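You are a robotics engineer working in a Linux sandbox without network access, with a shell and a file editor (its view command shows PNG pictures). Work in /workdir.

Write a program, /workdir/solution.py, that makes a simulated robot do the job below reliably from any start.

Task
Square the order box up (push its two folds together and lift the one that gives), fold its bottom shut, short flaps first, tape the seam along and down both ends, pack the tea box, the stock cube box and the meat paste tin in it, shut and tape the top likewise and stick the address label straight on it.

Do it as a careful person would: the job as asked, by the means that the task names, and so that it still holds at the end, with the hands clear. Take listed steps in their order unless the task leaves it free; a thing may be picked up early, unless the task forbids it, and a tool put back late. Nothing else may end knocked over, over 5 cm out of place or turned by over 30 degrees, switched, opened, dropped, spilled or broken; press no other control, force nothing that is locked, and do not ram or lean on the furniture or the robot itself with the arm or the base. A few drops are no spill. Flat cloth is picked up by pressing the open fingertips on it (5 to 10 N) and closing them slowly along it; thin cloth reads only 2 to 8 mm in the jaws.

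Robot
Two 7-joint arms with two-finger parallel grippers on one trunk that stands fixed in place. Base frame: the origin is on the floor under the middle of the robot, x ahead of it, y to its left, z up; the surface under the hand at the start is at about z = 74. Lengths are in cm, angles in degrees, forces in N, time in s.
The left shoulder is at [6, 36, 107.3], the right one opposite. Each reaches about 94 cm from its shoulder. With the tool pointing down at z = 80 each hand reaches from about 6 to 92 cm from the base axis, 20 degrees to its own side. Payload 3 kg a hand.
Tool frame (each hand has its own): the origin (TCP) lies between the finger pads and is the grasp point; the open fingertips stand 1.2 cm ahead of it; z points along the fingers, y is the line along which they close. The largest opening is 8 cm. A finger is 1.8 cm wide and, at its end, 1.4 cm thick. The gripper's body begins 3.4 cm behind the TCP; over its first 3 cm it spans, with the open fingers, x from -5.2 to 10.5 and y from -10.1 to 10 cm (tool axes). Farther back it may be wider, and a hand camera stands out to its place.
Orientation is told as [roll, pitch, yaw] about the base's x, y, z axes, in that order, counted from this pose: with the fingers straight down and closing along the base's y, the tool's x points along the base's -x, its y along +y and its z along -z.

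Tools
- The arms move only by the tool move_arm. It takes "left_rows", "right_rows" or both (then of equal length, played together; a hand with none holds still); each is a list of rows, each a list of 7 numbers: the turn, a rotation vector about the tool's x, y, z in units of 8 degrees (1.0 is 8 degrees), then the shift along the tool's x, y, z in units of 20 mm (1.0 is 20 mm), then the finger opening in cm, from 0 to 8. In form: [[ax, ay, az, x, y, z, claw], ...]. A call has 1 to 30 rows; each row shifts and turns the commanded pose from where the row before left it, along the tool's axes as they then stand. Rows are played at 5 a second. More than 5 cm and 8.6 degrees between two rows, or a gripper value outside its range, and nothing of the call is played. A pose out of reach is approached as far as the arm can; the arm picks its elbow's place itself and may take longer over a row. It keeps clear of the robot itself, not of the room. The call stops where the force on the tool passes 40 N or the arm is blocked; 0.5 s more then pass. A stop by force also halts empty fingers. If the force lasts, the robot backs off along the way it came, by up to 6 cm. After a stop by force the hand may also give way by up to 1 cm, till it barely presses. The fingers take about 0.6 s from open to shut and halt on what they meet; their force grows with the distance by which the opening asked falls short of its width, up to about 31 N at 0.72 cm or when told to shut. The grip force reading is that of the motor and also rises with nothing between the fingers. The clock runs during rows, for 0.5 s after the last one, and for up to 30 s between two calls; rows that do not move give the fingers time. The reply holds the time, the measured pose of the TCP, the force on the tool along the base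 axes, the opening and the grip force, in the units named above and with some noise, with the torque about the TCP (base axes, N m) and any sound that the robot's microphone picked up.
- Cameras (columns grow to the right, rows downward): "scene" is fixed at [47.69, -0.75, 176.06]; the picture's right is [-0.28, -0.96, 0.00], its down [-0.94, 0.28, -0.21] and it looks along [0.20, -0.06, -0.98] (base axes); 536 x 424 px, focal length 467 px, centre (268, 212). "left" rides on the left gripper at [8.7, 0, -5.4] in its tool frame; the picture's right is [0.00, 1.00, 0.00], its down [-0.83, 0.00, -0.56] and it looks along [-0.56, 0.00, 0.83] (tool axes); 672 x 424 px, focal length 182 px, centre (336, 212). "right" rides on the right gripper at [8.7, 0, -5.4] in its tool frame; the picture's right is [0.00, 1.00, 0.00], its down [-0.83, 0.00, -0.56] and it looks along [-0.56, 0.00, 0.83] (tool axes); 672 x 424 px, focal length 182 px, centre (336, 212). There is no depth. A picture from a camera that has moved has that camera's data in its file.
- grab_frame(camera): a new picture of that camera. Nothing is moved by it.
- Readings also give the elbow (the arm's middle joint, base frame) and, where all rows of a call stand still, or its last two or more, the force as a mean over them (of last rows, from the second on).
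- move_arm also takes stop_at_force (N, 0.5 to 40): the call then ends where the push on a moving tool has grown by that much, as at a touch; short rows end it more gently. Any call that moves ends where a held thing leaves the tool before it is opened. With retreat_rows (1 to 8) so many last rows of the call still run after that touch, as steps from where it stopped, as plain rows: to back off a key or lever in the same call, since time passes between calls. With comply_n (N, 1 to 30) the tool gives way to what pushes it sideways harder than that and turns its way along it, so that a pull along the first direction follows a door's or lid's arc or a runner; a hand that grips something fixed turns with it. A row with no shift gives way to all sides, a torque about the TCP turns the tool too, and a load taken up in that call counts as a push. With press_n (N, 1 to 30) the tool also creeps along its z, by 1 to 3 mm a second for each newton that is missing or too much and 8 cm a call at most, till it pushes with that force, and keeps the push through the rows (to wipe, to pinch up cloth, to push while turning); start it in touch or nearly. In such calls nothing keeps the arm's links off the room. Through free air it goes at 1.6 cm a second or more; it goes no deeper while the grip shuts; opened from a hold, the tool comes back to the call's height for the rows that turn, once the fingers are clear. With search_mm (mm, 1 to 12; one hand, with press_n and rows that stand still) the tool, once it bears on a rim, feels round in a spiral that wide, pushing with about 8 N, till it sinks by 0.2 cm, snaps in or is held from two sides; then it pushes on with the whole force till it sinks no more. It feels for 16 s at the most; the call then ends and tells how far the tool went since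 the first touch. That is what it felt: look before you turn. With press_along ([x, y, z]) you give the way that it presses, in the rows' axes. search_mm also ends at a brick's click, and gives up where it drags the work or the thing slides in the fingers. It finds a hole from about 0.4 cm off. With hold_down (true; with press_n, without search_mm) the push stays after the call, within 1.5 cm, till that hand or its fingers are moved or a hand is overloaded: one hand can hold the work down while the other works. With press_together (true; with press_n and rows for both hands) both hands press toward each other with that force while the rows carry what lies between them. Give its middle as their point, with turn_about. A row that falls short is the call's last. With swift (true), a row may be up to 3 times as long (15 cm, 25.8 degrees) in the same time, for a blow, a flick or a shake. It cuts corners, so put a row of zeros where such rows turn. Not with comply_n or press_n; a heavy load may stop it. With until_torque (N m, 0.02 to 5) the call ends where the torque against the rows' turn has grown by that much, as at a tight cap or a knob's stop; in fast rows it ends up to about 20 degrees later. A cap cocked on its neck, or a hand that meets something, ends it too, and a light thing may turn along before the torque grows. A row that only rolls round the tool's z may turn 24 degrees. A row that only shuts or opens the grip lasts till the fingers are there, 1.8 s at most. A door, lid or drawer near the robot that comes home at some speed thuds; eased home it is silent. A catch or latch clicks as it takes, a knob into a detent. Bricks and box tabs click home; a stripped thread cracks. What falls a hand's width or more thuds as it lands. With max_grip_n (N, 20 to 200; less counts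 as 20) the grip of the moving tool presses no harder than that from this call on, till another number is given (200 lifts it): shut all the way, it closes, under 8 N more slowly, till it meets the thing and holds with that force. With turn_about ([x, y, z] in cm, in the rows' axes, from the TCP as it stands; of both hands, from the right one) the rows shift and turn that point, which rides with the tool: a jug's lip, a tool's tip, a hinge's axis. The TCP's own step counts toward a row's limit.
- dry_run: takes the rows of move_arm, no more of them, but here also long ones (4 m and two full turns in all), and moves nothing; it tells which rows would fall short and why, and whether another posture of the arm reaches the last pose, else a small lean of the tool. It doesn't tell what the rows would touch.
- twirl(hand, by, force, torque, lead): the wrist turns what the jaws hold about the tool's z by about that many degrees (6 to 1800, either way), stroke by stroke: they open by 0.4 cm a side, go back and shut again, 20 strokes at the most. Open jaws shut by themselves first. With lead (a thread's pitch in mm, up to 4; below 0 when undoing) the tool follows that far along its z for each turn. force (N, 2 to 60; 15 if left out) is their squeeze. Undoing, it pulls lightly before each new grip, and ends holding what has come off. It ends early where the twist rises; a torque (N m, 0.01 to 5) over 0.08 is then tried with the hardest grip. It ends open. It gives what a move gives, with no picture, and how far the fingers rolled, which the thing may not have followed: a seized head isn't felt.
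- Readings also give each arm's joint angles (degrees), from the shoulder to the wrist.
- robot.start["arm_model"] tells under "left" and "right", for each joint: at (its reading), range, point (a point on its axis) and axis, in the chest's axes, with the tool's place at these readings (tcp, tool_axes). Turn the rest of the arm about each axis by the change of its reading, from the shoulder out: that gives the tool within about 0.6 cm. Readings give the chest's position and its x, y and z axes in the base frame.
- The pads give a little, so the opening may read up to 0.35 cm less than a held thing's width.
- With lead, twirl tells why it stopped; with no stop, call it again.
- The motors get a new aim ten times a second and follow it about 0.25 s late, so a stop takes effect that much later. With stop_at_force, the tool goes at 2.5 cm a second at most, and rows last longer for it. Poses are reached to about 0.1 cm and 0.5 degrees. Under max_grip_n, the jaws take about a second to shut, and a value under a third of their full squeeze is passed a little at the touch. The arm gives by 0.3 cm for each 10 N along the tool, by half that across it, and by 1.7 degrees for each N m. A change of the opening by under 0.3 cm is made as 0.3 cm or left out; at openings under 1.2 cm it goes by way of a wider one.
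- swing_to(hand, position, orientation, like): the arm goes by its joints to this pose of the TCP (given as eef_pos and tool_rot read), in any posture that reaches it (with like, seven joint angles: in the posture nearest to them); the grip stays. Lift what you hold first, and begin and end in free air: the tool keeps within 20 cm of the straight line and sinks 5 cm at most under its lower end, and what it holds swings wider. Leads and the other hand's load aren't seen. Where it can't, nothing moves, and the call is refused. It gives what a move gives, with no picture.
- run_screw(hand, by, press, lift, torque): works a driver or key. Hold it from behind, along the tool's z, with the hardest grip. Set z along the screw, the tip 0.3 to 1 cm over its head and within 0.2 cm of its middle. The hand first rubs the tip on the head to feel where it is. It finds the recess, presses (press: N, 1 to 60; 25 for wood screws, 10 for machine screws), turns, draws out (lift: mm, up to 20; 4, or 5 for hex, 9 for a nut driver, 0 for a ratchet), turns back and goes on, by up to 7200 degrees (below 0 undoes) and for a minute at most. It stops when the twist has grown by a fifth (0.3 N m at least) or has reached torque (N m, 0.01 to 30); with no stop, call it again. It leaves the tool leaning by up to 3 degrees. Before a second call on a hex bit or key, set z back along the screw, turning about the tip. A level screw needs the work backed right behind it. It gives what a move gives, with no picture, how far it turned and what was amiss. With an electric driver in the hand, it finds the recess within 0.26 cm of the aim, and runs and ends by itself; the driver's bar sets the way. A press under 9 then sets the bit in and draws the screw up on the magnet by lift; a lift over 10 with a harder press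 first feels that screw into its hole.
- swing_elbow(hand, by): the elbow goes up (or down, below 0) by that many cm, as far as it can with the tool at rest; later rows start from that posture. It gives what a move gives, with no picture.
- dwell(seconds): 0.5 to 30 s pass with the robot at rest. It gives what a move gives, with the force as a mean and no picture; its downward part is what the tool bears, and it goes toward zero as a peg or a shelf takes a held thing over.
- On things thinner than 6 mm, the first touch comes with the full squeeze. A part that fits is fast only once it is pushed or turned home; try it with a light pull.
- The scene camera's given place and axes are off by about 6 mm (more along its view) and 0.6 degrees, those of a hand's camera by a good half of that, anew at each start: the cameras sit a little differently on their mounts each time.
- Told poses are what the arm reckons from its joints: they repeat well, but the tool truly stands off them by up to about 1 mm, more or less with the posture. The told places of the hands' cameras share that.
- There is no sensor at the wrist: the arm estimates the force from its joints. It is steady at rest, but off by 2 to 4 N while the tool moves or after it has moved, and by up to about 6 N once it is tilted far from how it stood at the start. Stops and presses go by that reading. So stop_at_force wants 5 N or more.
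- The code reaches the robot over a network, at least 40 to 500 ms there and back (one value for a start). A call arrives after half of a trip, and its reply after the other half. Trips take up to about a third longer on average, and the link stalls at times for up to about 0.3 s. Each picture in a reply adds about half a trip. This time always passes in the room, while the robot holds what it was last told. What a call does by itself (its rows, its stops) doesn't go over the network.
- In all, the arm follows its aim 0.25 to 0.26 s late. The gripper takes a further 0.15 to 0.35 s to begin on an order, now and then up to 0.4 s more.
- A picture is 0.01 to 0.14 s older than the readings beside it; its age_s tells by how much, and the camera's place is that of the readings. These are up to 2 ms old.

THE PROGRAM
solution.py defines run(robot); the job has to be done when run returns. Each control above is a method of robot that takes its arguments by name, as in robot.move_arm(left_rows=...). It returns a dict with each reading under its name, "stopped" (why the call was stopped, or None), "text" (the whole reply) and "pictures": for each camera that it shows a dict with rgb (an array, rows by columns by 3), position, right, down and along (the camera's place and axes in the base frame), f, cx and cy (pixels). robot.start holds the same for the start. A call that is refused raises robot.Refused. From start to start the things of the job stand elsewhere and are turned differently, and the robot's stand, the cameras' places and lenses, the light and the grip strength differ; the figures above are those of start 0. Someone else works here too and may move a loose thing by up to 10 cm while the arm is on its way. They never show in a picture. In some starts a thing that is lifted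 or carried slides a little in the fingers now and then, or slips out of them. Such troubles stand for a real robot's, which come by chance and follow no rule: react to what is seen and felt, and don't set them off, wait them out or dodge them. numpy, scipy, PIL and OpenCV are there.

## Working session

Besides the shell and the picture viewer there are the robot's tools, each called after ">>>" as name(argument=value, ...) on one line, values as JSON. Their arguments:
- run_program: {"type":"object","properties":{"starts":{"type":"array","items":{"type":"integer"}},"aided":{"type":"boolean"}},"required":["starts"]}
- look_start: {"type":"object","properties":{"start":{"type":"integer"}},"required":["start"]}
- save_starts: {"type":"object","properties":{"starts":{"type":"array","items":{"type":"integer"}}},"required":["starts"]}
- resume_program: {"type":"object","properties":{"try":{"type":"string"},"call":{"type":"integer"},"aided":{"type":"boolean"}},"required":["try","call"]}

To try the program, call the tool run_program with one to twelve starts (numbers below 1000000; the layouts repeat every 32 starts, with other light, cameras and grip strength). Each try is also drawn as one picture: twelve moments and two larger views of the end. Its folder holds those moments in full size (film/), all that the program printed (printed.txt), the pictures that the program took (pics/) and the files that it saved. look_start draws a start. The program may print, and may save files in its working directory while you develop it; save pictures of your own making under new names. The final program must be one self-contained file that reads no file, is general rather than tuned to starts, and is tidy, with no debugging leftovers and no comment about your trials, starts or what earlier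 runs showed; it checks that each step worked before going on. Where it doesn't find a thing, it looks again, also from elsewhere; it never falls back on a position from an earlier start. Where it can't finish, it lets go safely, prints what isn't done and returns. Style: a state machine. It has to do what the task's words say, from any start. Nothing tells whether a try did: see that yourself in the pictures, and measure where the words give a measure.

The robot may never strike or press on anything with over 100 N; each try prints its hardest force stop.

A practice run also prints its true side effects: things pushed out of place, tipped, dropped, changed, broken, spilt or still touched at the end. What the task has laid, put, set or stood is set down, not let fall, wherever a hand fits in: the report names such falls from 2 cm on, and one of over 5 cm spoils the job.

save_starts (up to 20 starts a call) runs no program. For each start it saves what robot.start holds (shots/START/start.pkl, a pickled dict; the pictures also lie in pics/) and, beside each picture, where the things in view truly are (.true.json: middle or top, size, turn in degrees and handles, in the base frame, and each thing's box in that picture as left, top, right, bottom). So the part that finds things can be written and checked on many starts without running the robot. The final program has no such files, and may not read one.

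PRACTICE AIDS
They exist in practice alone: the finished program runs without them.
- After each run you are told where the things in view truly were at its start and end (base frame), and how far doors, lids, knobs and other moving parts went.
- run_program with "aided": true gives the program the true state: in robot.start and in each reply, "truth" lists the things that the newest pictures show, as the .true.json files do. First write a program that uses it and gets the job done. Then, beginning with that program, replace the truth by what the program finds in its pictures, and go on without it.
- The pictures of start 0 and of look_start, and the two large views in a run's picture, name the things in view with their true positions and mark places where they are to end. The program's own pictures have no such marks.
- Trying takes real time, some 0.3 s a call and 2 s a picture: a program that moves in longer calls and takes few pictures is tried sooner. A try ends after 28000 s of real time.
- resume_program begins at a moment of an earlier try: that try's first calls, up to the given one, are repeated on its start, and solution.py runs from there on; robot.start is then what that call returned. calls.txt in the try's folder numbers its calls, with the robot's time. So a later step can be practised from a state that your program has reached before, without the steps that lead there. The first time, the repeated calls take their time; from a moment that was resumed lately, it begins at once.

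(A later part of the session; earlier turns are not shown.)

```bash
cd /workdir; sed -n 1,480p src/c_job.py
```

```text
# --------------------------------------------------------------- clearance

def wrist_of(pose):
    return pose[0] - 20.7 * pose[1][:, 2]


def hand_outline(hand, pose, opening):
    """Points on the outside of a gripper and of the wrist's housing, which faces the elbow."""
    body = product((-2.2, 2.2), np.linspace(-10, 10, 9), (-3.4, -10, -12.5, -15))
    block = product((-5.2,), (-1.5, 1.5), (-4.6, -8))
    camera = product((6, 8, 10.5), (-1.5, 1.5), (-4.6, -7.5))
    fingers = product((-0.9, 0.9), np.outer((-1, 1), (opening / 2, opening / 2 + 1.4)).ravel(), (1.2,))
    gripper = np.vstack([*body, *block, *camera, *fingers, sheet(circle(5), -14), sheet(circle(5), -20)])
    housing = np.vstack([sheet(circle(5.5, 8.8), side) for side in (-5, 2, 9.5)])[:, (0, 2, 1)]
    wrist_axes = axes(pose[1][:, 2], (SHOULDER[hand] - wrist_of(pose)) / 2 + 22 * Z)
    return np.vstack([pose[0] + gripper @ pose[1].T, wrist_of(pose) + housing @ wrist_axes.T])


def footprint(spot, length, width):
    return np.array([spot.point(a * length / 2, b * width / 2, 1) for a, b in product(np.linspace(-1, 1, 5), repeat=2)])


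def blocks_of(name, spot):
    return np.array(BLOCKS[name]) * (1, 1, 1, 1, -1 if spot.fallen else 1)


def clearance(points, spot, blocks):
    """How far the points keep from blocks that stand on the table; below 0 inside one."""
    blocks = np.array(blocks, float)
    local = (np.atleast_2d(points) - spot.centre) @ np.column_stack([spot.along, spot.across, Z])
    excess = np.abs(local[:, None] - sheet(blocks[:, 3:], 0)) - blocks[:, :3] * (0.5, 0.5, 1)
    return np.min(np.linalg.norm(np.maximum(excess, 0), axis=2) + np.minimum(excess.max(axis=2), 0))


def spare_reach(hand, pose):
    """How much farther the arm could stretch."""
    offset = (SHOULDER[hand] - wrist_of(pose)) @ pose[1]
    return 70.5 - np.hypot(offset[2], np.linalg.norm(offset[:2]) - 8.8)


def pointing_down(swing, tilt=0.0):
    """Tool axes with the camera swung round from the robot's side and lowered by tilt."""
    return rot(Z, swing) @ TOOL_DOWN @ rot(Y, -tilt)


# --------------------------------------------------------------------- job

@dataclass(frozen=True)
class Clamp:
    """Both hands' fingertips against opposite walls of the box. They slide if they lean much."""
    spot: Spot      # under the point between the hands
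    half: float     # from that point to the walls
    height: float
    rolls: tuple    # of the left and the right hand, from the camera pointing up
    gap: float = 0.0
    turn: float = 0.0

    TIP = np.array([0.9, 0.0, 1.2])
    LEAN = 12

    def but(self, **changes):
        return replace(self, **changes)

    def poses(self, *gaps):
        across, poses = self.spot.across, {}
        for (hand, side), roll, gap in zip(SIDE.items(), self.rolls, gaps or [self.gap] * 2):
            tool_axes = rot(across, roll + self.turn) @ axes(-side * across * cosd(self.LEAN) - Z * sind(self.LEAN), Z)
            poses[hand] = placing(self.TIP, self.spot.point(0, side * (self.half + gap), self.height), tool_axes)
        return poses


@dataclass(frozen=True)
class Stowage:
    """How one of the goods is held and where it goes on the floor of the box."""
    hand: str           # its camera points to the long wall on its own side
    place: tuple        # the middle of the thing, along and across the box
    overhang: float     # how far that lies from the TCP toward the camera
    grip_height: float  # the TCP above its underside
    tilt: float = 0.0   # of the hand alone, toward its camera
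    lean: float = 0.0   # of hand and thing, away from the robot
    spare: float = 0.0  # left under it, so that the fingers keep off its neighbour


# The hand all but fills the box, and the short flaps sweep its ends when they are
# creased. So the goods go in near the middle, the lowest first.
STOWAGE = {
    'stock cube box': Stowage('right', (-3.8, -0.1), 2.3, 2.1, lean=20.0),
    'meat paste tin': Stowage('right', (1.45, 5.2), -0.7, 3.3, tilt=16.0),
    'tea box': Stowage('left', (2.05, -3.1), -0.45, 3.7, lean=-8.0, spare=0.7),
}

# Where the left hand goes to calibrate its camera (x, y, height, swing, tilt); the right one mirrors it.
SURVEY = [(50, 24, 29, 0, 40), (62, 38, 30, 25, 5), (66, 26, 28, -30, -5), (68, 32, 30, -85, 15), (60, 30, 30, -45, 25),
          (58, 20, 38, 10, 5)]

# Where the hands go to look at the work: x, to either side of the box, height and tilt.
VIEWPOINTS = [(49, 22, 39, 20), (56, 34, 38, 12), (44, 17, 44, 22)]

# The shapes that the box goes through, each with the state that takes it on from there.
STAGES = {'flat': 'square', 'lying': 'stand_on_end', 'open': 'fold_short_flaps', 'short flaps shut': 'fold_long_flaps',
          'long flaps ajar': 'tape', 'shut': 'inspect_tape'}

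NO_SLIP = np.zeros(3), np.eye(3)

STEPS = ['square the box up', 'fold the bottom shut', 'tape the bottom', 'pack the goods',
         'fold the top shut', 'tape the top', 'stick the label on']


class Job:
    """The state machine. Each state is a method that returns the next one."""

    VISITS = 7  # to one state, at one stage of the job

    def __init__(self, robot):
        self.arms = Arms(robot)
        self.cameras = Cameras(robot)
        self.box = Spot(65, -8, 0)  # until it has been seen: in front of the robot
        self.table_edge = None
        self.blank = None           # where it lay flat: that much of the table is free
        self.bench = None           # where it is worked on
        self.things = {}
        self.bumps = Counter()      # how often a hand has met something on its way to each
        self.handled = set()        # the things that have been in the jaws
        self.gun_home = None
        self.gun_slip = NO_SLIP     # how the gun has shifted and turned in the jaws
        self.strips = Counter()     # of tape, on each end of the box
        self.upright = False
        self.packed = set()
        self.done = set()
        self.visits = Counter()

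    def run(self, state='calibrate'):
        while state and self.visits[self.stage(state)] < self.VISITS:
            self.visits[self.stage(state)] += 1
            try:
                state = self.step(state)
            except (Setback, self.arms.robot.Refused) as trouble:
                print(f'{state}: {trouble}')
                self.withdraw()
                state = getattr(trouble, 'back_to', None) or state
        missing = [step for step in STEPS if step not in self.done] + ['put the tape gun back'] * bool(self.gun_home)
        print('Not done: ' + ', '.join(missing) if missing else 'The order is packed, taped and labelled.')

    def stage(self, state):
        return state, self.end, len(self.packed)

    def step(self, state):
        return getattr(self, state)()

    def withdraw(self):
        """Let go and take the hands up. A state puts down what it carries before it fails."""
        for hand in SIDE:
            self.arms.sync(hand)
            self.arms.grip(hand, min(self.arms.width(hand) + 1.5, 8))
        self.rise(self.deck + 15)

    def rise(self, height, *hands):
        """Lift the hands straight up to at least that height over the table."""
        hands = hands or SIDE
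        for _ in range(2):
            self.arms.sync(*hands)
            if self.arms.shift({hand: max(0, TABLE + height - self.arms.aim[hand][0][2]) * Z for hand in hands}):
                break

    # ---- what is where

    @property
    def end(self):
        """The end of the box that is up."""
        return 'top' if self.upright else 'bottom'

    @property
    def deck(self):
        """The height of that end when it is shut."""
        return 10.64 if self.upright else 18.87

    def seek(self, what, *ways_to_see):
        """Look with both hands, from one viewpoint after another, until one of the ways finds it in the views."""
        for see, (x, aside, up, tilt) in product(ways_to_see, VIEWPOINTS):
            self.arms.cruise([{hand: (np.array([x, self.box.y + side * aside, TABLE + up]), pointing_down(0, tilt))
                               for hand, side in SIDE.items()}], claw=8)
            found = see(self.cameras.look(*SIDE))
            if found:
                return found
        raise Setback(f'the {what} is not to be seen')

    def find_box(self, shape, *others):
        """Look at the box and at what is round it. If it has one of the other shapes, go to the state for that."""
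        def see(views):
            for name, spot in self.things.items():
                self.things[name] = see_thing(views, name, near=spot) or spot
            return next(filter(None, (see_box(views, (shape, *others), self.box.yaw + turn, self.deck)
                                      for turn in (0, -60, 60))), None)

        seen, self.box = self.seek('box', see)
        check(seen == shape, f'the box is not as expected ({seen})', back_to=STAGES[seen])
        return self.box

    def check_box_stayed(self, shape):
        """A last look from where the hands are."""
        found = see_box(self.cameras.look(*SIDE), [shape], self.box.yaw, self.deck)
        check(not found or found[1].distance(self.box) < 1.5, 'the box has been moved')

    def find_thing(self, name):
        """Look for it round its last place, then all over the table."""
        places = [self.things[name], None] if name in self.things else [None]
        self.things[name] = self.seek(name, *[partial(see_thing, name=name, near=near, anyhow=name in self.handled)
                                              for near in places])
        return self.things[name]

    def look_closely(self, hand, name):
        """Whether the thing has stayed where it was seen."""
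        before = self.things[name]
        found = see_thing(self.cameras.look(hand), name, near=before, sure=0.45)
        check(found, f'the {name} is not where it was')
        self.things[name] = found
        return found.distance(before) < 1.5

    def room(self, points, *ignored):
        """How far the points keep from the things on the table."""
        return min((clearance(points, spot, blocks_of(name, spot)) for name, spot in self.things.items()
                    if name not in ignored), default=np.inf)

    def room_by_box(self, points, *ignored, box=None):
        block = (2 * HALF_LENGTH, 2 * HALF_WIDTH, self.deck + FLAP + 0.2, 0, 0)
        return min(self.room(points, *ignored), clearance(points, box or self.box, [block]) - 1)

    # ---- getting to know the table

    def calibrate(self):
        views = []
        for x, y, up, swing, tilt in SURVEY:
            self.arms.travel([{hand: (np.array([x, side * y - 4, TABLE + up]), pointing_down(side * swing, tilt))
                               for hand, side in SIDE.items()}], claw=8)
            views += self.cameras.look(*SIDE)
        self.cameras.calibrate(views)
        self.table_edge = see_table_edge(views)
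        return 'survey'

    def survey(self):
        self.blank = self.find_box('flat')
        for name in LOOKS:
            self.find_thing(name)
        return 'square'

    # ---- squaring the box up

    @staticmethod
    def tube_clamp(tube):
        """The two pairs of fingertips stand at an angle, so only a square tube fits between them."""
        return Clamp(tube.moved(-1.2), HALF_LENGTH, 12.0, rolls=(-55, -25))

    @staticmethod
    def at_folds(blank, rest, shear, squeeze, lift=0.0, roll=None, lean=0.0, shift=0.0):
        """Finger sides at both folds. As the tube opens it slides to rest; sheared far over, it rolls on its edge."""
        spot = blank.toward(rest, ramp(shear, 25, 80))
        u, v = spot.along, spot.across
        if roll is None:
            roll = ramp(shear, 40, 80) * bearing((LENGTH + WIDTH * cosd(shear), WIDTH * sind(shear)))
            lean = max(0, shear - roll - 42)
        left = LENGTH * (v * cosd(roll) + Z * sind(roll))
        right = WIDTH * (-v * cosd(shear - roll) + Z * sind(shear - roll))
        edge = spot.point(0, -shift - (left + right) @ v / 2, BOARD + lift)
        gap = 0.25 * ramp(shear, 2, 90) - squeeze
        steep = shear - roll - lean
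        dodge = max(0, 4.3 * sind(steep) - 5.8 * cosd(steep)) / sind(shear - roll)
        return {'left': placing((-0.9, 0, 1.2), edge + left + (gap + dodge) * v, rot(u, -lean) @ axes(-Z, v)),
                'right': placing((-0.9, 0, 1.0), edge + right - gap * v, axes(-Z, -v))}

    def plan_squaring(self, blank):
        """Where to open the blank and where to leave the tube, so that both hands have room and reach."""
        def merit(plan):
            start, rest = plan
            tube = rest.moved(0, -6.5)
            clamping = self.tube_clamp(tube).but(height=10.7).poses(2, 5)
            opening = [self.at_folds(start, rest, shear, squeeze) for shear, squeeze in ((2, -0.8), (30, 0), (50, 0))]
            rooms = [min(self.room(hand_outline(hand, pose, 4.5)) for hand, pose in clamping.items()),
                     min(self.room(hand_outline('left', poses['left'], 4), *GOODS) for poses in opening)]
            reach = min(spare_reach(hand, poses[hand]) for hand, poses in product(SIDE, (clamping, opening[0])))
            return (sum(min(room - 1.2, 0) for room in rooms) + 0.3 * min(reach - 9, 0)
                    + 0.5 * min(self.room(footprint(tube, TUBE, 32)), 0) - 0.4 * (start is not blank)
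                    - 0.03 * start.distance(blank) - 0.08 * rest.distance(start) - 0.04 * abs(rest.yaw - start.yaw))

        def is_free(spot):
            near_edge = [spot.point(-TUBE / 2, across, 1) for across in range(-20, 21, 2)]
            return spot.x > max(54, self.table_edge + 5) and self.room(near_edge) > -0.5

        starts = [blank, *takewhile(is_free, (blank.moved(-back) for back in range(2, 17, 2)))]
        return max(((start, replace(start.moved(0, shift), yaw=start.yaw + turn))
                    for start, shift, turn in product(starts, range(0, 7, 2), range(-16, 17, 4))), key=merit)

    def slide(self, hand, touch, shift, force=7):
        """Put the fingertips down on a thing and draw it along the table."""
        arms = self.arms
        arms.travel([{hand: shifted(touch, 2 * Z)}], step=3)
        unloaded = arms.force(hand)
        arms.go(hand, shifted(touch, -0.4 * Z), step=0.3, stop_at_force=6)
        arms.sync(hand)
        arms.shift({hand: shift}, step=0.6, **arms.pressing(hand, -Z, force, unloaded))
        self.rise(self.deck + 13, hand)

    def square(self):
        """Push the folds together, lift the one that gives and bend it well past upright."""
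        arms, blank = self.arms, self.find_box('flat', 'lying')
        start, rest = self.plan_squaring(blank)
        if start is not blank:
            hand = 'left' if blank.y > 0 else 'right'
            touch = placing((0, 0, 1.2), blank.point(up=2 * BOARD), pointing_down(blank.yaw))
            arms.travel([{hand: shifted(touch, 20 * Z)}], claw=8)
            self.slide(hand, touch, start.centre - blank.centre)
            return 'square'
        hands = partial(self.at_folds, blank, rest)
        arms.travel([hands(2, 0, 22), hands(2, 2, 15)], claw=4)
        self.check_box_stayed('flat')

        # Coming down inside the folds and moving out nudges aside what lies too near them.
        arms.travel([hands(2, 2, 5)])
        check(arms.move([hands(2, 2, 1), hands(2, -0.8, 1), hands(2, -0.8)], step=0.5, stop_at_force=12),
              'the fingers met something on their way to the folds')
        unloaded = arms.squeeze(blank.across)
        arms.move([hands(2, 0.4), hands(7, 0.4), hands(7, 0.9)], step=0.2)
        check(arms.squeeze(blank.across) - unloaded > 6, 'the fingers found no folds to push')
        shears = [10, 14, 17, 21, *np.linspace(25, 131, 19)]
        check(arms.move([hands(shear, np.interp(shear, (7, 25), (0.9, 0.4))) for shear in shears], step=0.8),
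              'the blank jammed')
        arms.move([hands(120, 0.4), hands(110, 0.4), hands(103, 0.4, roll=30, lean=31, shift=1),
                   hands(98, 0.4, roll=20, lean=36, shift=2), hands(92, 0.4, roll=10, lean=30, shift=3),
                   hands(86, 0.4, roll=4, lean=20, shift=3), hands(80, 0.4, roll=0, lean=10, shift=3)], step=1.2)
        arms.move([hands(80, -2, roll=0, lean=10, shift=3), hands(80, -3, 3, roll=0, shift=3)], step=0.5)
        arms.shift({'left': 14 * Z, 'right': 2 * Z - 3 * rest.across})
        self.rise(26)
        self.box = rest.moved(0, -6.5)
        return 'stand_on_end'

    def benches(self):
        """Places for the box, about where the blank lay."""
        xs = np.unique(np.maximum(np.arange(60, 68), self.table_edge + 8))
        return [Spot(x, y, -12) for x, y in product(xs, np.arange(min(self.blank.y - 12, -8), max(self.blank.y + 12, -6)))]

    def choose_bench(self):
        """The roomiest of them that is far enough out for the right arm to tape the near end."""
        def merit(spot):
            room = min(self.room(spot.centre) - 17.5, self.room(spot.centre, *GOODS, 'tape gun') - 21)
            return min(room, 0) + 0.1 * min(room, 4) - 0.05 * abs(spot.y + 8) - 0.1 * abs(spot.x - 62)

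        return max((spot for spot in self.benches() if np.linalg.norm((spot.centre - SHOULDER['right'])[:2]) > 61.5), key=merit)

    def tighten(self, clamp, unloaded):
        """Close both hands on the box until they hold it."""
        while True:
            self.arms.move([clamp.poses()], step=0.4)
            missing = 11 - (self.arms.squeeze(clamp.spot.across) - unloaded)
            if missing < 1.5:
                return clamp
            clamp = clamp.but(gap=clamp.gap - min(missing / 35, 0.3))
            check(clamp.gap > -1.4, 'the hands found no box between them')

    def quarter_turn(self, clamp, unloaded, spot, height):
        """Lift the box, turn its near side up, set it down and let go. Returns the open clamp."""
        arms = self.arms
        way = [clamp.but(spot=clamp.spot.toward(spot, turn / 90), height=22, turn=turn) for turn in range(0, 91, 15)]
        turned = arms.move([held.poses() for held in way], step=1.5)
        above, clamp = (way[-1], way[-1].but(height=height + 0.1)) if turned else (way[0], clamp)
        arms.move([above.poses(), clamp.but(height=clamp.height + 3).poses()], step=1.5)
        held = arms.squeeze(spot.across) - unloaded > 3
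        arms.move([clamp.poses(), clamp.poses(), clamp.poses(2, 2)], step=0.4)
        check(turned and held, 'the box was not turned')
        return clamp.but(gap=2)

    def leave(self, clamp):
        self.arms.move([clamp.but(height=clamp.height + 6, gap=3).poses(), clamp.but(height=34, gap=8).poses()])

    def stand_on_end(self):
        """Clamp the tube between the hands and stand it up with its bottom flaps on top."""
        arms, tube = self.arms, self.find_box('lying', 'flat', 'open')
        self.bench = self.choose_bench()
        clamp = self.tube_clamp(tube)
        hold, low = clamp.height, clamp.but(height=clamp.height - 1.3)
        arms.travel([clamp.but(height=29).poses(3, 6)], claw=4.5)
        check(arms.move([low.poses(2, 5)], step=2), 'a hand met something beside the tube')
        unloaded = arms.squeeze(tube.across)
        arms.move([low.poses(0.3, 2), clamp.but(height=hold - 0.4).poses(0, 0.8), clamp.poses(-0.2, -0.2)], step=0.4)
        clamp = self.tighten(clamp.but(height=hold + 0.3, gap=-0.4), unloaded)
        clamp = self.tighten(clamp.but(height=hold + 1.5), unloaded)
        spot = Spot(self.bench.x + hold - HALF_WIDTH, self.bench.y, 0)
        self.leave(self.quarter_turn(clamp, unloaded, spot, TUBE / 2 + clamp.spot.distance(tube)))
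        self.box = replace(self.bench, yaw=-90)
        return 'fold_short_flaps'

    # ---- folding an end shut

    def slide_box(self, goal, *shapes):
        """Look at the box. Unless it stands at the goal, take it by a long flap and slide it there."""
        arms, start = self.arms, self.find_box(*shapes)
        if start.distance(goal) < 2.5 and abs(start.yaw - goal.yaw) < 6:
            return start

        def pinch(share, up=0.0):
            spot = start.toward(goal, share)
            return (spot.point(0, -(WIDTH + BOARD) / 2, self.deck + FLAP - 2.3 + up),
                    pointing_down(spot.yaw + (180 if min(start.yaw, goal.yaw) < -55 else 0)))

        arms.travel([{'right': pinch(0, 8)}], claw=5)
        check(arms.go('right', pinch(0), step=2), 'the hand came down on the box')
        check(0.15 < arms.grip('right', 0, max_grip_n=200) < 0.8, 'the jaws missed the flap')
        check(arms.go('right', *map(pinch, np.linspace(0, 1, 13)[1:]), step=1.5), 'the box met something')
        arms.grip('right', 4)
        arms.go('right', pinch(1, 8))
        arms.travel([{'right': pinch(0.3, 12)}])
        self.box = goal
        box = self.find_box(*shapes)
        check(box.distance(goal) < 3 and abs(box.yaw - goal.yaw) < 7, 'the box did not follow the hand')
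        return box

    def fold_short_flaps(self):
        """Bend both short flaps far into the box, so that they spring back only to level."""
        arms, hinge = self.arms, self.deck - 0.62
        if self.upright:
            box = self.slide_box(replace(self.bench, yaw=-38), 'open', 'short flaps shut')
        else:
            box = self.find_box('open', 'lying', 'short flaps shut')
            self.done.add('square the box up')

        def hands(angle, radius, gap=0.0, up=0.0):
            poses = {}
            for hand, side in SIDE.items():
                out = -side * box.along
                aside = side * box.across if box.yaw > -55 else -box.across
                tool_axes = rot(np.cross(Z, out), -15 * ramp(angle, 50, 0)) @ axes(-Z, aside * cosd(28) + out * sind(28))
                inner = -np.sign(tool_axes[:, 1] @ out)
                tip = (0.9 * ramp(angle, 70, 100), inner * (5.4 - 1.4 * ramp(angle, 70, 100)), 1.2)
                flap, face = Z * cosd(angle) - out * sind(angle), out * cosd(angle) + Z * sind(angle)
                point = box.point(up=hinge + up) + LENGTH / 2 * out + 2 * aside + radius * flap + (BOARD + gap) * face
                poses[hand] = placing(tip, point, tool_axes)
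            return poses

        def fold(angles):
            return [hands(angle, np.interp(angle, (0, 90, 128, 135), (7, 5, 4, 3.8))) for angle in angles]

        arms.travel([hands(0, 7, 1.8, 5)], claw=8)
        check(arms.move([hands(0, 7, 1.8)], step=0.5, stop_at_force=10), 'a finger came down on a flap')
        check(arms.move(fold(range(0, 121, 10)), step=1) or arms.move(fold((105, 120)), step=0.5, stop_at_force=14),
              'the short flaps jammed')
        for angle in range(130, 171, 10):
            if not arms.move(fold((angle - 5, angle)), step=0.4, stop_at_force=14):
                break
        arms.move([dict(arms.aim)] * 10)
        arms.move([hands(back, 4.2) for back in range(angle - 20, 69, -10)], step=1)
        self.rise(self.deck + 14)
        return 'fold_long_flaps'

    def on_long_flap(self, hand, angle, gap=0.0, up=0.0):
        """The fingertips against the outside of the long flap on the hand's own side."""
        out = SIDE[hand] * self.box.across
        flap, face = Z * cosd(angle) - out * sind(angle), out * cosd(angle) + Z * sind(angle)
        point = (self.box.point(0, SIDE[hand] * WIDTH / 2, self.deck - 0.27 + up)
                 + max(3.75, 6 - angle / 40) * flap + (BOARD + gap) * face)
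        return placing((np.interp(angle, (55, 75), (-0.9, 0.9)), 0, 1.2), point, rot(np.cross(Z, out), 25) @ axes(-Z, out))

    def fold_long_flaps(self):
        arms = self.arms
        self.slide_box(self.bench, 'short flaps shut', 'open', 'long flaps ajar')

        def hands(angle, gap=0.0, up=0.0):
            return {hand: self.on_long_flap(hand, angle, gap, up) for hand in SIDE}

        arms.travel([hands(0, 3, 8)], claw=5)
        arms.move([hands(0, 1.5)], step=2)
        if not arms.move([hands(angle) for angle in range(0, 61, 10)], step=1, stop_at_force=15):
            arms.move([hands(0, 1.5), hands(0, 3, 10)], step=2)
            self.fold_over_short_flap()
        arms.move([hands(angle) for angle in (70, 80, 90, 98)], step=1)
        arms.move([hands(angle) for angle in range(80, 19, -10)], step=1)
        arms.move([hands(20, 3, 10)])
        return 'tape'

    def fold_over_short_flap(self):
        """Where the goods kept the near short flap from being creased flat, it blocks the long ones.
```

```bash
cd /workdir; sed -n 481,860p src/c_job.py
```

```text
        The left hand lays its fingers on it and steadies the box while the right hand starts its flap.
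        """
        arms, box, flap = self.arms, self.box, self.on_long_flap

        def holding(back, up, lean=58):
            return placing((0.9, 0, -1.3), box.point(-HALF_LENGTH - back, 0, self.deck - 0.3 + up),
                           rot(box.across, -lean) @ axes(-Z, -box.along))

        arms.travel([{'left': holding(4, 16, 20)}, {'left': holding(1, 8)}, {'left': holding(0, 4)}], claw=3)
        unloaded = arms.force('left')
        arms.go('left', holding(0, -0.3), step=0.5, stop_at_force=14)
        arms.bear_down('left', 18, unloaded)
        arms.go('right', flap('right', 0, 1.5), step=2)
        check(arms.go('right', *[flap('right', angle) for angle in range(0, 61, 10)], step=1, stop_at_force=20),
              'the right long flap jammed')
        arms.go('left', holding(0, 1), holding(5, 3), holding(6, 16, 20), step=2)
        arms.travel([{'left': flap('left', 0, 8, 12)}, {'left': flap('left', 0, 3, 8)}], claw=5)
        arms.go('left', flap('left', 0, 1.5), step=2)
        check(arms.move([{'left': flap('left', angle), 'right': flap('right', 60 + angle / 6)} for angle in range(0, 61, 10)],
                        step=1, stop_at_force=20), 'the left long flap jammed')

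    # ---- taping

    def tape(self):
        self.find_thing('tape gun')
        self.find_box('long flaps ajar', 'short flaps shut', 'shut')
        self.done.add(f'fold the {self.end} shut')
        self.lay_strip()
        return 'inspect_tape'

    def inspect_tape(self):
        self.find_thing('tape gun')
        box = self.find_box('shut', 'long flaps ajar')
        views = self.cameras.look(*SIDE)
        self.arms.cruise([{'left': (box.point(-HALF_LENGTH - 13, 5, self.deck + up), pointing_down(box.yaw, 25))}
                          for up in (17, 10)])
        views += self.cameras.look('left')
        self.rise(self.deck + 17, 'left')
        if see_tape(views, box, self.deck):
            self.done.add(f'tape the {self.end}')
        elif self.strips[self.end] < 3:
            self.lay_strip()
            raise Setback('the seam needed another strip of tape')
        return 'tidy_gun'

    def tidy_gun(self):
        """See that the tape gun lies where it was taken from. The job does not wait long for that."""
        onward = 'take_label' if self.upright else 'turn_upright'
        if self.visits[self.stage('tidy_gun')] == self.VISITS:
            return onward
        gun, home = self.find_thing('tape gun'), self.gun_home
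        if not home or not gun.fallen and gun.distance(home) < 2 and abs(wrap(gun.yaw - home.yaw)) < 10:
            self.gun_home = None
            return onward
        self.take_gun()
        try:
            if gun.fallen:
                self.present_gun()
        finally:
            self.return_gun()
        return 'tidy_gun'

    def lay_strip(self):
        if self.box.distance(self.bench) > 3.5 or abs(self.box.yaw - self.bench.yaw) > 10:
            self.draw_box_back()
            raise Setback('the box had to be slid back to its place')
        self.take_gun()
        try:
            self.present_gun()
            self.hold_flaps()
            self.start_tape()
            self.run_tape()
            self.strips[self.end] += 1
        finally:
            self.return_gun()
        self.rise(self.deck + 12, 'left')

    def on_flaps(self, box, up):
        return placing((0.9, 0, 1.2), box.point(-9, 0, self.deck + up), rot(box.across, -12) @ axes(-Z, -box.along))

    def hold_flaps(self):
        """The left hand holds both long flaps down near the robot's end."""
        self.arms.travel([{'left': self.on_flaps(self.box, 10)}], claw=8)
        unloaded = self.arms.force('left')
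        check(self.arms.go('left', self.on_flaps(self.box, -0.2), step=1) and self.arms.bear_down('left', 22, unloaded),
              'the long flaps could not be held down')

    def draw_box_back(self):
        self.hold_flaps()
        depth = self.arms.aim['left'][0][2] - self.on_flaps(self.box, 0)[0][2]
        self.arms.go('left', *[self.on_flaps(self.box.toward(self.bench, share), depth) for share in (0.25, 0.5, 0.75, 1)],
                     step=0.6, turn=2)
        self.box = self.bench

    def hold_edge(self):
        """The left hand moves out of the gun's way and holds the box by its left edge."""
        arms, box = self.arms, self.box

        def pose(across, up):
            return placing((-0.9, 0, 1.2), box.point(2, across, self.deck + up),
                           axes(-box.across * sind(55) - Z * cosd(55), Z))

        position, tool_axes = arms.aim['left']
        aside = position + 8 * Z + 24 * box.across
        arms.go('left', (position + 5 * Z, tool_axes), (aside, axes(-Z, -box.along)), step=3)
        arms.travel([{'left': p} for p in ((aside, axes(-Z, -box.across)), pose(15, 4), pose(7.6, 1.2))], claw=6)
        unloaded = arms.force('left')
        arms.go('left', pose(7.6, -0.2), step=0.4)
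        arms.bear_down('left', 20, unloaded)

    def gun_grip(self, gun, up=0.0):
        shift, turn = self.gun_slip
        return placing(shift, gun.point(up=HANDLE_HEIGHT + up), axes(-Z, -gun.along) @ turn.T)

    @property
    def roller(self):
        shift, turn = self.gun_slip
        return shift + turn @ ROLLER

    def gun_pose(self, along, up, tilt=0.0, across=0.0, twist=0.0):
        """The roller at that place from the middle of the box's upper end, the gun tilted toward the robot.

        With twist, the hand rolls on against the handle and so urges the roller toward the robot.
        """
        box = self.box
        position, tool_axes = placing(self.roller, box.point(along, across, self.deck + up),
                                      rot(box.across, -tilt) @ axes(box.across, Z) @ self.gun_slip[1].T)
        return position, rot(box.across, twist) @ tool_axes

    def allow_for_creep(self, length):
        """The gun has slid that far out of the jaws."""
        shift, turn = self.gun_slip
        self.gun_slip = shift - length * turn @ X, turn

    def holds_gun(self):
        return abs(self.arms.width('right') - HANDLE_WIDTH) < 0.4

    def can_take_gun(self, gun, margin=-0.5, ignored=()):
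        pose = gun.point(-PLATE_OVERHANG * gun.fallen, 0, HANDLE_HEIGHT), pointing_down(gun.yaw)
        return (spare_reach('right', pose) > 1.5 + margin
                and self.room_by_box(hand_outline('right', pose, 5), 'tape gun', *ignored) > margin)

    def take_gun(self):
        """Take the gun from wherever it lies and bring it over its own place."""
        arms, gun, self.gun_slip = self.arms, self.things['tape gun'], NO_SLIP
        if not self.can_take_gun(gun):
            self.gun_home = self.gun_home or gun
            self.drag('tape gun', self.can_take_gun)
            raise Setback('the tape gun had to be slid to where the hand can take it')
        # From any other side than the right it has to pass over the flaps, and its nose may droop.
        approach, lift = (22, 18) if gun.y < self.box.y - 22 else (self.deck + 12, self.deck + 21)
        if gun.y > self.box.y - 12:
            arms.cruise([{'left': (np.array([42, 58, TABLE + 40]), TOOL_DOWN)}])
        for up, back in ((approach, 6), (12, 2)):
            above = gun.point(-back, 0, HANDLE_HEIGHT + up)
            arms.travel([{'right': (above, pointing_down(gun.yaw * share))} for share in ((0.5, 1) if up > 12 else (1,))],
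                        claw=8)
            self.look_closely('right', 'tape gun')
            gun = self.things['tape gun']
        if gun.fallen:
            self.gun_slip = -PLATE_OVERHANG * X, np.eye(3)
        arms.travel([{'right': self.gun_grip(gun, 6)}], claw=5, stop_at_force=15)
        check(arms.go('right', self.gun_grip(gun), step=0.5, stop_at_force=10), 'the hand came down on the tape gun')
        arms.grip('right', 0, max_grip_n=200)
        check(self.holds_gun(), 'the jaws missed the tape gun')
        self.handled.add('tape gun')
        self.gun_home = self.gun_home or gun
        arms.go('right', *[self.gun_grip(gun.toward(self.gun_home, share), lift) for share in (0, 0.5, 1)], step=2.5)

    def beside_box(self):
        """Where the gun hangs on its way between its place and the box."""
        return self.box.point(4, -28, 29), axes(self.box.across, Z)

    def present_gun(self):
        """Hang the gun beyond the far end. Its weight can turn it in the jaws, so the left hand looks how it sits."""
        arms, gun = self.arms, self.things['tape gun']
        check(self.holds_gun(), 'the tape gun slipped from the jaws')
        arms.travel([{'right': self.beside_box()}], step=2.5, turn=6)
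        if gun.fallen:
            self.right_gun(turn_over=True)
        else:
            arms.travel([{'right': self.gun_pose(16.5, -2, 0, -15)}], step=2.5, turn=6)
        for last in (False, True):
            arms.travel([{'right': self.gun_pose(16.5, -2)}], step=2.5, turn=6)
            arms.travel([{'left': (self.box.point(-6, 4, self.deck + 29), pointing_down(self.box.yaw, 45))}])
            self.gun_slip = see_gun_slip(self.cameras.look('left'), arms.pose('right')) or self.gun_slip
            check(self.gun_slip[0][0] > -2.5, 'the tape gun has slid down in the jaws')
            if last or self.gun_slip[1][0, 2] < sind(6):
                return
            self.right_gun()

    def right_gun(self, turn_over=False):
        """Hang the gun to the left of the box, where the left fingertips push it back into line with the jaws."""
        arms, box, shift = self.arms, self.box, self.gun_slip[0]
        hanging = box.point(0, 19, 36), axes(box.across, Z)
        high = shifted(hanging, (self.deck - 7) * Z)
        aside = box.point(0, 42, 36), pointing_down(box.yaw)

        def pushing(gap):
            return placing((0, 0, 1.2), hanging[0] + hanging[1] @ (shift + (-9, 0, 2.5 + gap)), axes(-box.across, Z))

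        arms.travel([{'left': aside}, {'left': pushing(13)}], claw=1)
        self.rise(self.deck + 29, 'right')
        arms.travel([{'right': high}, {'right': hanging}], step=2.5)
        arms.go('left', pushing(6), step=2.5)
        arms.go('left', pushing(0), step=0.5, stop_at_force=10)
        arms.travel([{'left': pushing(13)}, {'left': aside}])
        self.gun_slip = shift, np.eye(3)
        if turn_over:
            self.turn_gun_over(hanging)
            arms.travel([{'left': aside}])
        arms.travel([{'right': high}, {'right': self.gun_pose(16.5, 11.5)}], step=2.5)

    def turn_gun_over(self, hanging):
        """The left hand takes the end of the handle and turns the hanging gun half round; the right one takes it back."""
        arms, box = self.arms, self.box

        def at_end(up, swing=-90, across=0.0):
            return hanging[0] + (10 - PLATE_OVERHANG + up) * Z + across * box.across, pointing_down(box.yaw + swing)

        def hand_over(giver, taker):
            check(abs(arms.grip(taker, 0, max_grip_n=200) - HANDLE_WIDTH) < 0.4, 'the jaws missed the tape gun')
            arms.grip(giver, 6)

        arms.travel([{'left': at_end(6, across=14)}, {'left': at_end(6)}], claw=6)
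        check(arms.go('left', at_end(0), step=0.5, stop_at_force=10), 'the hand came down on the tape gun')
        hand_over('right', 'left')
        arms.go('right', shifted(hanging, -14 * box.across), step=2)
        arms.go('left', at_end(0, 0), at_end(0, 90), turn=5)
        hanging = shifted(hanging, -PLATE_OVERHANG * Z)
        arms.go('right', shifted(hanging, -14 * box.across), shifted(hanging, -5 * box.across), hanging, step=1.5)
        hand_over('left', 'right')
        arms.go('left', at_end(6, 90), at_end(6, 90, 14), step=2)
        self.gun_slip = NO_SLIP

    def roll(self, *points, **options):
        """Take the roller through points as gun_pose has them. Returns whether tape was heard coming off the roll."""
        self.arms.go('right', *[self.gun_pose(*point) for point in points], pivot=self.roller, **options)
        check(self.arms.width('right') > 1, 'the tape gun slipped from the jaws')
        return 'rip' in self.arms.heard

    def start_tape(self):
        """Press the tape onto the far end and roll it up to the edge.

        The gun pries a weak grip open, but the grip stiffens the farther the handle twists in it.
        """
        wall, tilt = HALF_LENGTH + ROLLER_RADIUS - 1.1, 7
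        for twist in np.interp(self.arms.grip_force('right'), (20, 28), (13, 0)) + np.array([0, 5, 10]):
            self.roll((15, -1, tilt), (15, -TAIL, tilt), step=1.5, turn=4)
            taken = self.roll((wall, -TAIL, tilt), (wall, -TAIL, tilt, 0, twist), (wall, 2.4 - TAIL, tilt, 0, twist),
                              step=0.4, turn=3)
            self.allow_for_creep(0.04 * twist)
            if taken:
                self.roll((wall, -0.4, tilt, 0, twist), (wall, -0.4, tilt), step=0.4, turn=3)
                self.roll((wall, 1.0, tilt), (wall, 1.6, tilt), (11.3, 1.9, 10), step=0.3)
                return
            self.roll((wall, 2.4 - TAIL, tilt), (15, 2.4 - TAIL, tilt), step=0.5, turn=3)
        raise Setback('the tape did not take on the far end')

    def run_tape(self):
        """Roll the tape along the seam and down the near end, and cut it."""
        arms, box, roll = self.arms, self.box, self.roll

        def roller_at():
            position, tool_axes = arms.aim['right']
            offset = position + tool_axes @ self.roller - box.point(up=self.deck)
            return offset @ box.along, offset[2]

        level = ROLLER_RADIUS - 0.2
        roll((11.3, 1.6, 10))
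        arms.bear_down('right', 9, arms.force('right'))
        self.allow_for_creep(roller_at()[1] - level)
        roll((7.5, level, 16), step=0.5)
        self.hold_edge()
        roll((-10, level, 18), step=0.7)
        roll((-11, level, 40), (-11.5, level - 0.25, 60), (-12.2, level - 0.35, 78), step=0.4, turn=5)
        # No tape comes off while the roller is caught on the edge. Then it has to go round it more widely.
        for out in (-14.8, -15.8, -16.8):
            roll((-13.5, 0.6, 78), (out, 0.2, 78), (out, -0.9, 78), step=0.3)
            roll(*[(out, -0.9, 78)] * round(-6 * (out + 12.8)), **arms.pressing('right', box.along, 5, arms.force('right')))
            arms.sync('right')
            wall = min(roller_at()[0], -11.5)
            if roll((wall + 0.1, -1.5, 78), (wall + 0.25, -TAIL, 78), step=0.5):
                break
        # In a weak grip the gun sags, and so forces the jaws a little apart.
        for tilt in (46, 41, 37, 33):
            sag = min(np.degrees((arms.width('right') - HANDLE_WIDTH) / FINGER_WIDTH), 10)
            roll((wall, -TAIL, tilt, 0, -sag), step=0.5, turn=3)
            if 'snap' in arms.heard:
                break
        roll((wall - 5, -TAIL, tilt), step=1)
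        roll((wall - 5, 0, tilt), (wall - 5, 0, 10, -24), step=2.5, turn=6)

    def return_gun(self):
        """Lay the gun in its place, for as long as it stays in the jaws."""
        arms, home = self.arms, self.gun_home

        def held():
            return arms.width('right') > 1

        way = [self.beside_box(), self.gun_grip(home, 18)]
        if held() and (arms.pose('right')[0] - self.box.centre) @ self.box.across > -15:
            self.rise(self.deck + 29, 'right')
            way[0] = shifted(way[0], self.deck * Z)
        if held() and not arms.go('right', *way, step=2.5, turn=6) and held():
            arms.swing('right', way[-1])
        if held():
            arms.sync('right')
            arms.go('right', self.gun_grip(home, 1.5), step=1.5)
        if held():
            arms.go('right', self.gun_grip(home, -0.2), step=0.3, stop_at_force=7)
            self.things['tape gun'] = home
        arms.grip('right', 5)
        self.rise(24, 'right')

    # ---- packing

    def packing_spot(self, bench=None):
        """In line with the right arm, the open box leaves room for its wrist between the flaps."""
        bench = bench or self.bench
        return replace(bench, yaw=bearing(bench.centre - SHOULDER['right']) - 10)

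    def turn_upright(self):
        """Clamp the box by its long walls and turn it over, resting it on its end half way."""
        arms, box = self.arms, self.find_box('shut')
        first_hold, last_hold, off_centre = 13.2, 9.0, 3.0
        clamp = Clamp(box.moved(-off_centre), HALF_WIDTH, first_hold, rolls=(-35, -35), gap=2)
        arms.travel([clamp.but(height=28, gap=5).poses()], claw=4.5)
        check(arms.move([clamp.poses()], step=2), 'a hand met something beside the box')
        unloaded = arms.squeeze(box.across)
        clamp = self.tighten(clamp.but(gap=-0.4), unloaded)
        clamp = self.quarter_turn(clamp, unloaded, self.bench, HALF_LENGTH + off_centre)

        clamp = clamp.but(spot=self.bench.moved(self.deck - first_hold - last_hold), height=HALF_LENGTH + off_centre,
                          rolls=(-90, -90))
        arms.travel([clamp.but(turn=turn).poses() for turn in (75, 0)])
        unloaded = arms.squeeze(box.across)
        clamp = self.tighten(clamp.but(turn=0, gap=-0.4), unloaded)
        self.leave(self.quarter_turn(clamp, unloaded, self.packing_spot().moved(off_centre), last_hold))
        self.box, self.upright = self.packing_spot(), True
        return 'pack'

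    def pack(self):
        name = next(name for name in STOWAGE if name not in self.packed)
        self.slide_box(self.packing_spot(), 'open')
        self.find_thing(name)
        if self.make_room(name):
            return 'pack'
        self.carry(name, *self.pick(name))
        self.packed.add(name)
        del self.things[name]
        if len(self.packed) < len(STOWAGE):
            return 'pack'
        self.done.add('pack the goods')
        self.bench = self.choose_bench()
        return 'fold_short_flaps'

    def grips(self, name, spot, margin=0.4, ignored=(), box=None):
        """The ways to take one of the goods from that spot, the best first, as (swing, pose)."""
        stowage = STOWAGE[name]
        easy = bearing(spot.centre - SHOULDER[stowage.hand]) - 30 * SIDE[stowage.hand]
        ways = []
        for turn in range(0, 360, 20 if stowage.tilt else 180):
            swing = easy + wrap(spot.yaw + turn - easy)
            pose = (spot.point(up=stowage.grip_height) + stowage.overhang * heading(swing),
                    pointing_down(swing, stowage.tilt))
            if abs(swing - easy) < 125 and spare_reach(stowage.hand, pose) > margin + 0.5:
                outline = hand_outline(stowage.hand, pose, min(8, GOODS[name][1] + 2.4))
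                room = self.room_by_box(outline, name, *ignored, box=box) - min(self.bumps[name] // 2, 2)
                if room > margin:
                    ways.append((abs(swing - easy) / 100 - min(room, 2), swing, pose))
        return [way[1:] for way in sorted(ways, key=lambda way: way[0])]

    def make_room(self, name):
        """If the hand cannot take the thing or stow it, move the box, or else the thing. Returns whether it did."""
        def can_take(box, margin):
            return self.grips(name, self.things[name], margin, box=box)

        def can_stow(box, margin):
```

```bash
cd /workdir; sed -n 861,1080p src/c_job.py; cat lg.sh; cat rv.py; cat mk.py
```

```text
            return spare_reach(STOWAGE[name].hand, self.stowed(name, box)) > margin

        def is_free(box):
            return all(self.room(footprint(self.box.toward(box, share), 2 * HALF_LENGTH, 2 * HALF_WIDTH)) > 1 for share in (0.5, 1))

        if can_take(self.box, 0.4) and can_stow(self.box, 2):
            return False
        boxes = [box for box in map(self.packing_spot, self.benches())
                 if box.distance(self.box) > 3 and can_stow(box, 4) and is_free(box)]
        boxes = [box for box in boxes if can_take(box, 1.2)] or ([] if can_stow(self.box, 2) else boxes)
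        if boxes:
            self.bench = replace(min(boxes, key=self.box.distance), yaw=self.bench.yaw)
        elif can_take(self.box, 0.4):
            return False
        else:
            self.drag(name, partial(self.grips, name))
        return True

    def choose_drag(self, name, can_take):
        """The shortest slide that lets the hand take the thing; if need be one that shoves goods."""
        spot = self.things[name]
        corners = np.vstack([footprint(spot.moved(*block[3:]), *block[:2]) for block in blocks_of(name, spot)])
        least, most = min(0, self.table_edge + 6 - corners[:, 0].mean()), max(0, 88 - corners[:, 0].max())
        shifts = sorted((np.array([dx, dy, 0.0]) for dx, dy in product(range(-20, 21, 2), repeat=2) if least <= dx <= most),
                        key=np.linalg.norm)
        for (shoved, margin), shift in product(product(((), GOODS), (1.5, 0.7)), shifts[1:]):
            if can_take(replace(spot, x=spot.x + shift[0], y=spot.y + shift[1]), margin, shoved):
                rooms = [self.room_by_box(corners + share * shift, name, *shoved) for share in np.linspace(0, 1, 6)]
                if min(rooms) > min(rooms[0], 1) - 0.1:
                    return shift
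        raise Setback(f'there is no room to take the {name}')

    def drag(self, name, can_take):
        """Slide a thing, with the fingertips on its top, to where the hand can take it."""
        arms, spot, shift = self.arms, self.things[name], self.choose_drag(name, can_take)
        length, width, height, *middle = blocks_of(name, spot)[0]
        top = spot.point(*middle, height) + unit(shift) * 1.2 + spot.along * (unit(shift) @ spot.along) * (length - width) / 2
        hand = 'left' if top[1] > self.box.y + 4 else 'right'
        ahead = bearing(top - SHOULDER[hand])

        def room(pose):
            return min(3, *(min(spare_reach(hand, at), self.room_by_box(hand_outline(hand, at, 1), name))
                            for at in (pose, shifted(pose, shift / 2), shifted(pose, shift))))

        pose = max((placing((0.9, 0, 1.2), top, rot(heading(ahead + 90), -lean) @ pointing_down(ahead - SIDE[hand] * turn))
                    for lean, turn in product((10, 14), range(-90, 91, 15))), key=room)
        check(room(pose) > -0.5, f'there is no room to slide the {name}')
        above = shifted(pose, (self.deck + 11) * Z - 3 * heading(ahead))
        arms.travel([{hand: shifted(above, -5 * heading(ahead))}, {hand: above}], claw=1)
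        arms.raise_elbow(hand)
        self.handled.add(name)
        self.slide(hand, pose, shift, 7 if name in GOODS else 14)
        self.things[name] = replace(spot, x=spot.x + shift[0], y=spot.y + shift[1])

    def holds(self, name):
        return abs(self.arms.width(STOWAGE[name].hand) - GOODS[name][1] + 0.1) < 0.4

    def pick(self, name):
        """Take hold of one of the goods. Returns how, as grips does."""
        arms, hand = self.arms, STOWAGE[name].hand
        ways = self.grips(name, self.things[name])
        check(ways, f'there is no room to take the {name}')
        swing, pose = ways[0]
        arms.travel([{hand: (pose[0] + 26 * Z - 6 * X, pointing_down(swing / 2))}, {hand: shifted(pose, 20 * Z)}])
        arms.raise_elbow(hand)
        arms.travel([{hand: shifted(pose, 11 * Z)}])
        check(self.look_closely(hand, name), f'the {name} has been moved')
        ways = self.grips(name, self.things[name], margin=-0.3)
        check(ways, f'there is no room to take the {name}')
        swing, pose = min(ways, key=lambda way: np.linalg.norm(turn_between(pose[1], way[1][1])))
        arms.travel([{hand: shifted(pose, 4 * Z)}], claw=min(8, GOODS[name][1] + 2.4))
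        if not arms.go(hand, pose, step=0.5, stop_at_force=8):
            self.bumps[name] += 1
            raise Setback(f'the hand met something on its way to the {name}')
        arms.grip(hand, 0, max_grip_n=20)
        self.handled.add(name)
        check(self.holds(name), f'the jaws missed the {name}')
        return swing, pose

    @staticmethod
    def stowed(name, box):
        """The pose that sets the thing on the floor of the box, on the lower edge of the side that it leans to."""
        stowage = STOWAGE[name]
        side, lean = SIDE[stowage.hand], rot(box.across, stowage.lean)
        edge = np.sign(stowage.lean) * GOODS[name][1] / 2 * box.along
        return (box.point(*stowage.place, 2 * BOARD + stowage.spare) + edge
                - lean @ (edge + stowage.overhang * side * box.across - stowage.grip_height * Z),
                lean @ pointing_down(box.yaw - 90 * side, stowage.tilt))

    def carry(self, name, swing, start):
        """Take the thing over the box and stow it; failing that, put it back."""
        arms, box, stowage = self.arms, self.box, STOWAGE[name]
        hand, goal = stowage.hand, self.stowed(name, box)
        final_swing = box.yaw - 90 * SIDE[hand]
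        entry = box.point(0.65 * (goal[0] - box.centre) @ box.along, (goal[0] - box.centre) @ box.across, 25), goal[1]
        way = [shifted(start, 8 * Z), shifted(start, (TABLE + 25 - start[0][2]) * Z - 3 * X),
               (sheet([(start[0] + entry[0])[:2] / 2], TABLE + 26)[0], pointing_down((swing + final_swing) / 2, stowage.tilt)),
               entry]
        arms.go(hand, way[0], step=2)
        check(self.holds(name), f'the {name} slipped from the jaws')
        try:
            arms.travel([{hand: pose} for pose in way[1:]], step=3)
            self.stow(name, entry, goal)
        except Setback:
            self.rise(25, hand)
            if self.holds(name):
                arms.go(hand, *way[-2::-1], step=3)
                arms.go(hand, start, step=0.5, stop_at_force=8)
            raise

    def stow(self, name, entry, goal):
        arms, box, stowage = self.arms, self.box, STOWAGE[name]
        hand = stowage.hand
        check(self.holds(name), f'the {name} slipped from the jaws')
        outward = -np.sign(stowage.lean) * box.along if stowage.lean else box.across
        check(arms.go(hand, shifted(entry, -14 * Z), shifted(goal, 4 * Z), step=0.5, stop_at_force=8),
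              f'the {name} met the box on its way in')
        # If it lands on a neighbour, it is tried a little farther out.
        for out in (0.4, 0.8):
            if arms.go(hand, shifted(goal, out * outward + 3 * Z), shifted(goal, out * outward + 1.2 * Z),
                       step=0.3, stop_at_force=6):
                arms.go(hand, shifted(goal, (out - 0.4) * outward), step=0.3, stop_at_force=6)
                break
        check(arms.reading['stopped'] or arms.pose(hand)[0][2] < goal[0][2] + 0.8, f'the {name} did not get to the floor of the box')
        arms.grip(hand, GOODS[name][1] + 0.9 + max(stowage.lean, 0) / 12)
        arms.go(hand, shifted(goal, 4 * Z), shifted(entry, -14 * Z), entry, step=1.5)
        if not see_thing(self.cameras.look(hand), name, 2 * BOARD, near=box, sure=0.3):
            print(f'the {name} is not seen in the box')

    # ---- labelling

    def label_spot(self):
        return self.box.moved(0, 4.3)

    @staticmethod
    def at_label(spot, along, up, pitch, ahead):
        """The jaws lie across the spot's line, and the point that far ahead of the TCP is at the place given."""
        return placing((0, 0, ahead), spot.point(along, 0, up), axes(spot.along * cosd(pitch) - Z * sind(pitch), spot.across))

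    def see_label_in_feeder(self, views):
        return see_label(views, self.things['label feeder'].moved(-3), FEEDER_HEIGHT)

    def take_label(self):
        """Lift the end that stands out of the feeder with one finger, pinch it and peel the label off."""
        arms = self.arms
        self.find_box('shut')
        label = self.seek('label', self.see_label_in_feeder)
        arms.travel([{'left': self.at_label(label, -3.8, 13, 50, 9)}], claw=5)
        label = see_label(self.cameras.look('left'), label, FEEDER_HEIGHT)
        check(label, 'the label is not where it was')
        pose = partial(self.at_label, label)
        check(arms.go('left', pose(-3.8, 7.8, 50, 5), pose(-3.8, 7.8, 50, 1.2), step=0.5, stop_at_force=8),
              'the hand met something at the feeder')
        arms.go('left', pose(-3.1, 8.2, 50, 1.2), pose(-3.1, 9.3, 50, 1.2), step=0.3)
        arms.go('left', pose(-1.9, 7.65, 50, 3.3), step=0.2, claw=2.5)
        arms.grip('left', 0, max_grip_n=200)
        check(arms.go('left', pose(-1.9, 11, 50, 3.3), step=0.4) and arms.go('left', pose(-6, self.deck + 11, 50, 3.3), step=1),
              'the label slipped from the jaws', back_to='smooth_label')
        return 'lay_label'

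    def lay_label(self):
        """Lay it down far end first. A right fingertip holds that end while the left finger is drawn off the glue."""
        arms, deck, flap = self.arms, self.deck, self.label_spot()
        pose = partial(self.at_label, flap)

        def holding(across, up):
            return placing((-0.9, -4.7, 1.2), flap.point(4.6, across - 1.5, deck + up), axes(flap.across - Z, Z))

        arms.grip('left', 0, max_grip_n=200)
        arms.travel([{'right': holding(-14, 12)}], claw=8)
        arms.travel([{'left': pose(6.6, deck + 4, 45, 10.9)}], step=3)
        arms.go('left', pose(6.6, deck + 2, 45, 10.9), pose(6.6, deck + 0.8, 45, 10.9), pose(2.2, deck + 1.6, 50, 7.1),
                pose(-1.6, deck + 0.15, 60, 3.3), step=0.4)
        arms.go('right', holding(-5, 2), holding(0, 1.5), step=2)
        unloaded = arms.force('right')
        arms.go('right', holding(0, -0.1), step=0.4)
        arms.bear_down('right', 10, unloaded)
        arms.grip('left', 2.5)
        arms.go('left', pose(-1.6, deck + 0.15, 60, 7.5), step=0.4)
        arms.go('left', pose(-1.6, deck + 2, 60, 16))
        arms.go('right', holding(0, 1.5), holding(-14, 12), step=2.5)
        return 'smooth_label'

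    def find_label_on_box(self):
        """If it is neither there nor in the feeder, it still sticks to the finger."""
        self.find_box('shut')
        views = self.cameras.look(*SIDE)
        label = see_label(views, self.label_spot(), self.deck)
        if not label:
            raise Setback('the label is not on the box', 'take_label' if self.see_label_in_feeder(views) else 'lay_label')
        return label

    def smooth_label(self):
        """Rub the label on from its middle outward, by spreading the fingertips on it."""
        arms, label = self.arms, self.find_label_on_box()
        for across in (0.9, -0.9, 2.7, -2.7):
            touch = placing((0, 0, 1.2), label.point(0, across, self.deck), pointing_down(label.yaw - 90))
            arms.travel([{'left': shifted(touch, 1.5 * Z)}])
            arms.grip('left', 0.3)
            unloaded = arms.force('left')
            arms.go('left', shifted(touch, -0.3 * Z), step=0.4)
            arms.bear_down('left', 12, unloaded)
            arms.grip('left', 8)
            arms.go('left', shifted(touch, 1.5 * Z))
        if abs(self.find_label_on_box().yaw - self.box.yaw) < 10:
            self.done.add('stick the label on')
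        return None


def run(robot):
    Job(robot).run()
#!/bin/bash
# lg.sh run [awk-start-regex] [n] [width]
awk "/${2:-^}/{p=1} p" runs/$1/log.txt | sed -E 's/ q\[[^]]*\]//g; s/(w[0-9.]+( g[0-9]+)?)\[[^]]*\]/\1/g; s/; the commanded pose is now the measured one//; s/\(the readings are from after the stop\)//; s/ [a-z]{2,3}[0-9]+//g' | cut -c1-${4:-170} | head -${3:-40}
import pickle,glob
from PIL import Image
for f in ('a_base','b_vision','c_job'): exec(open(f'/workdir/src/{f}.py').read())
def load(run,*idx):
    S=pickle.load(open(f'/workdir/runs/{run}/shots.pkl','rb')); fs=[f for f in sorted(glob.glob(f'/workdir/runs/{run}/pics/*.png')) if '/000_' not in f]
    try: err=pickle.load(open(f'/workdir/runs/{run}/errors.pkl','rb'))
    except Exception: err={h:np.zeros(6) for h in SIDE}
    return [View(S[i]['cam'],dict(S[i],rgb=np.array(Image.open(fs[i]).convert('RGB')))).correct(err[S[i]['cam']]) for i in idx],[fs[i] for i in idx]
def show(fs,out='/workdir/v/a.png'):
    o=Image.new('RGB',(672*min(2,len(fs)),424*((len(fs)+1)//2)))
    for k,f in enumerate(fs): o.paste(Image.open(f),(672*(k%2),424*(k//2)))
    o.save(out)
import sys,argparse,base64,glob,os
p=argparse.ArgumentParser(); p.add_argument('-r',nargs=2); p.add_argument('--stop',default=''); p.add_argument('--final',action='store_true'); p.add_argument('--see',action='store_true'); p.add_argument('--go',action='store_true'); p.add_argument('-j',action='store_true'); p.add_argument('-e')
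a=p.parse_args(); S='/workdir/src/'
vis='b_vision.py' if os.path.exists(S+'b_vision.py') else 'b_stub.py'
s=''.join(open(S+f).read() for f in ('a_base.py',vis,'c_job.py'))
if not a.final:
    R=''
    if a.r:
        d="/workdir/runs/"+a.r[0]; R=base64.b64encode(open(f'{d}/state_{a.r[1]}.pkl','rb').read()).decode(); print(d,a.r[1])
    s+=f"\nRESUME={R!r}; STOP={a.stop.split(',')!r}; TRUE={not a.see}; HALT={not a.go}; JOINTS={a.j}\n"+open(S+'d_dev.py').read()
    if a.e: s+=open(a.e).read()
open('/workdir/solution.py','w').write(s); compile(s,'solution.py','exec')
```

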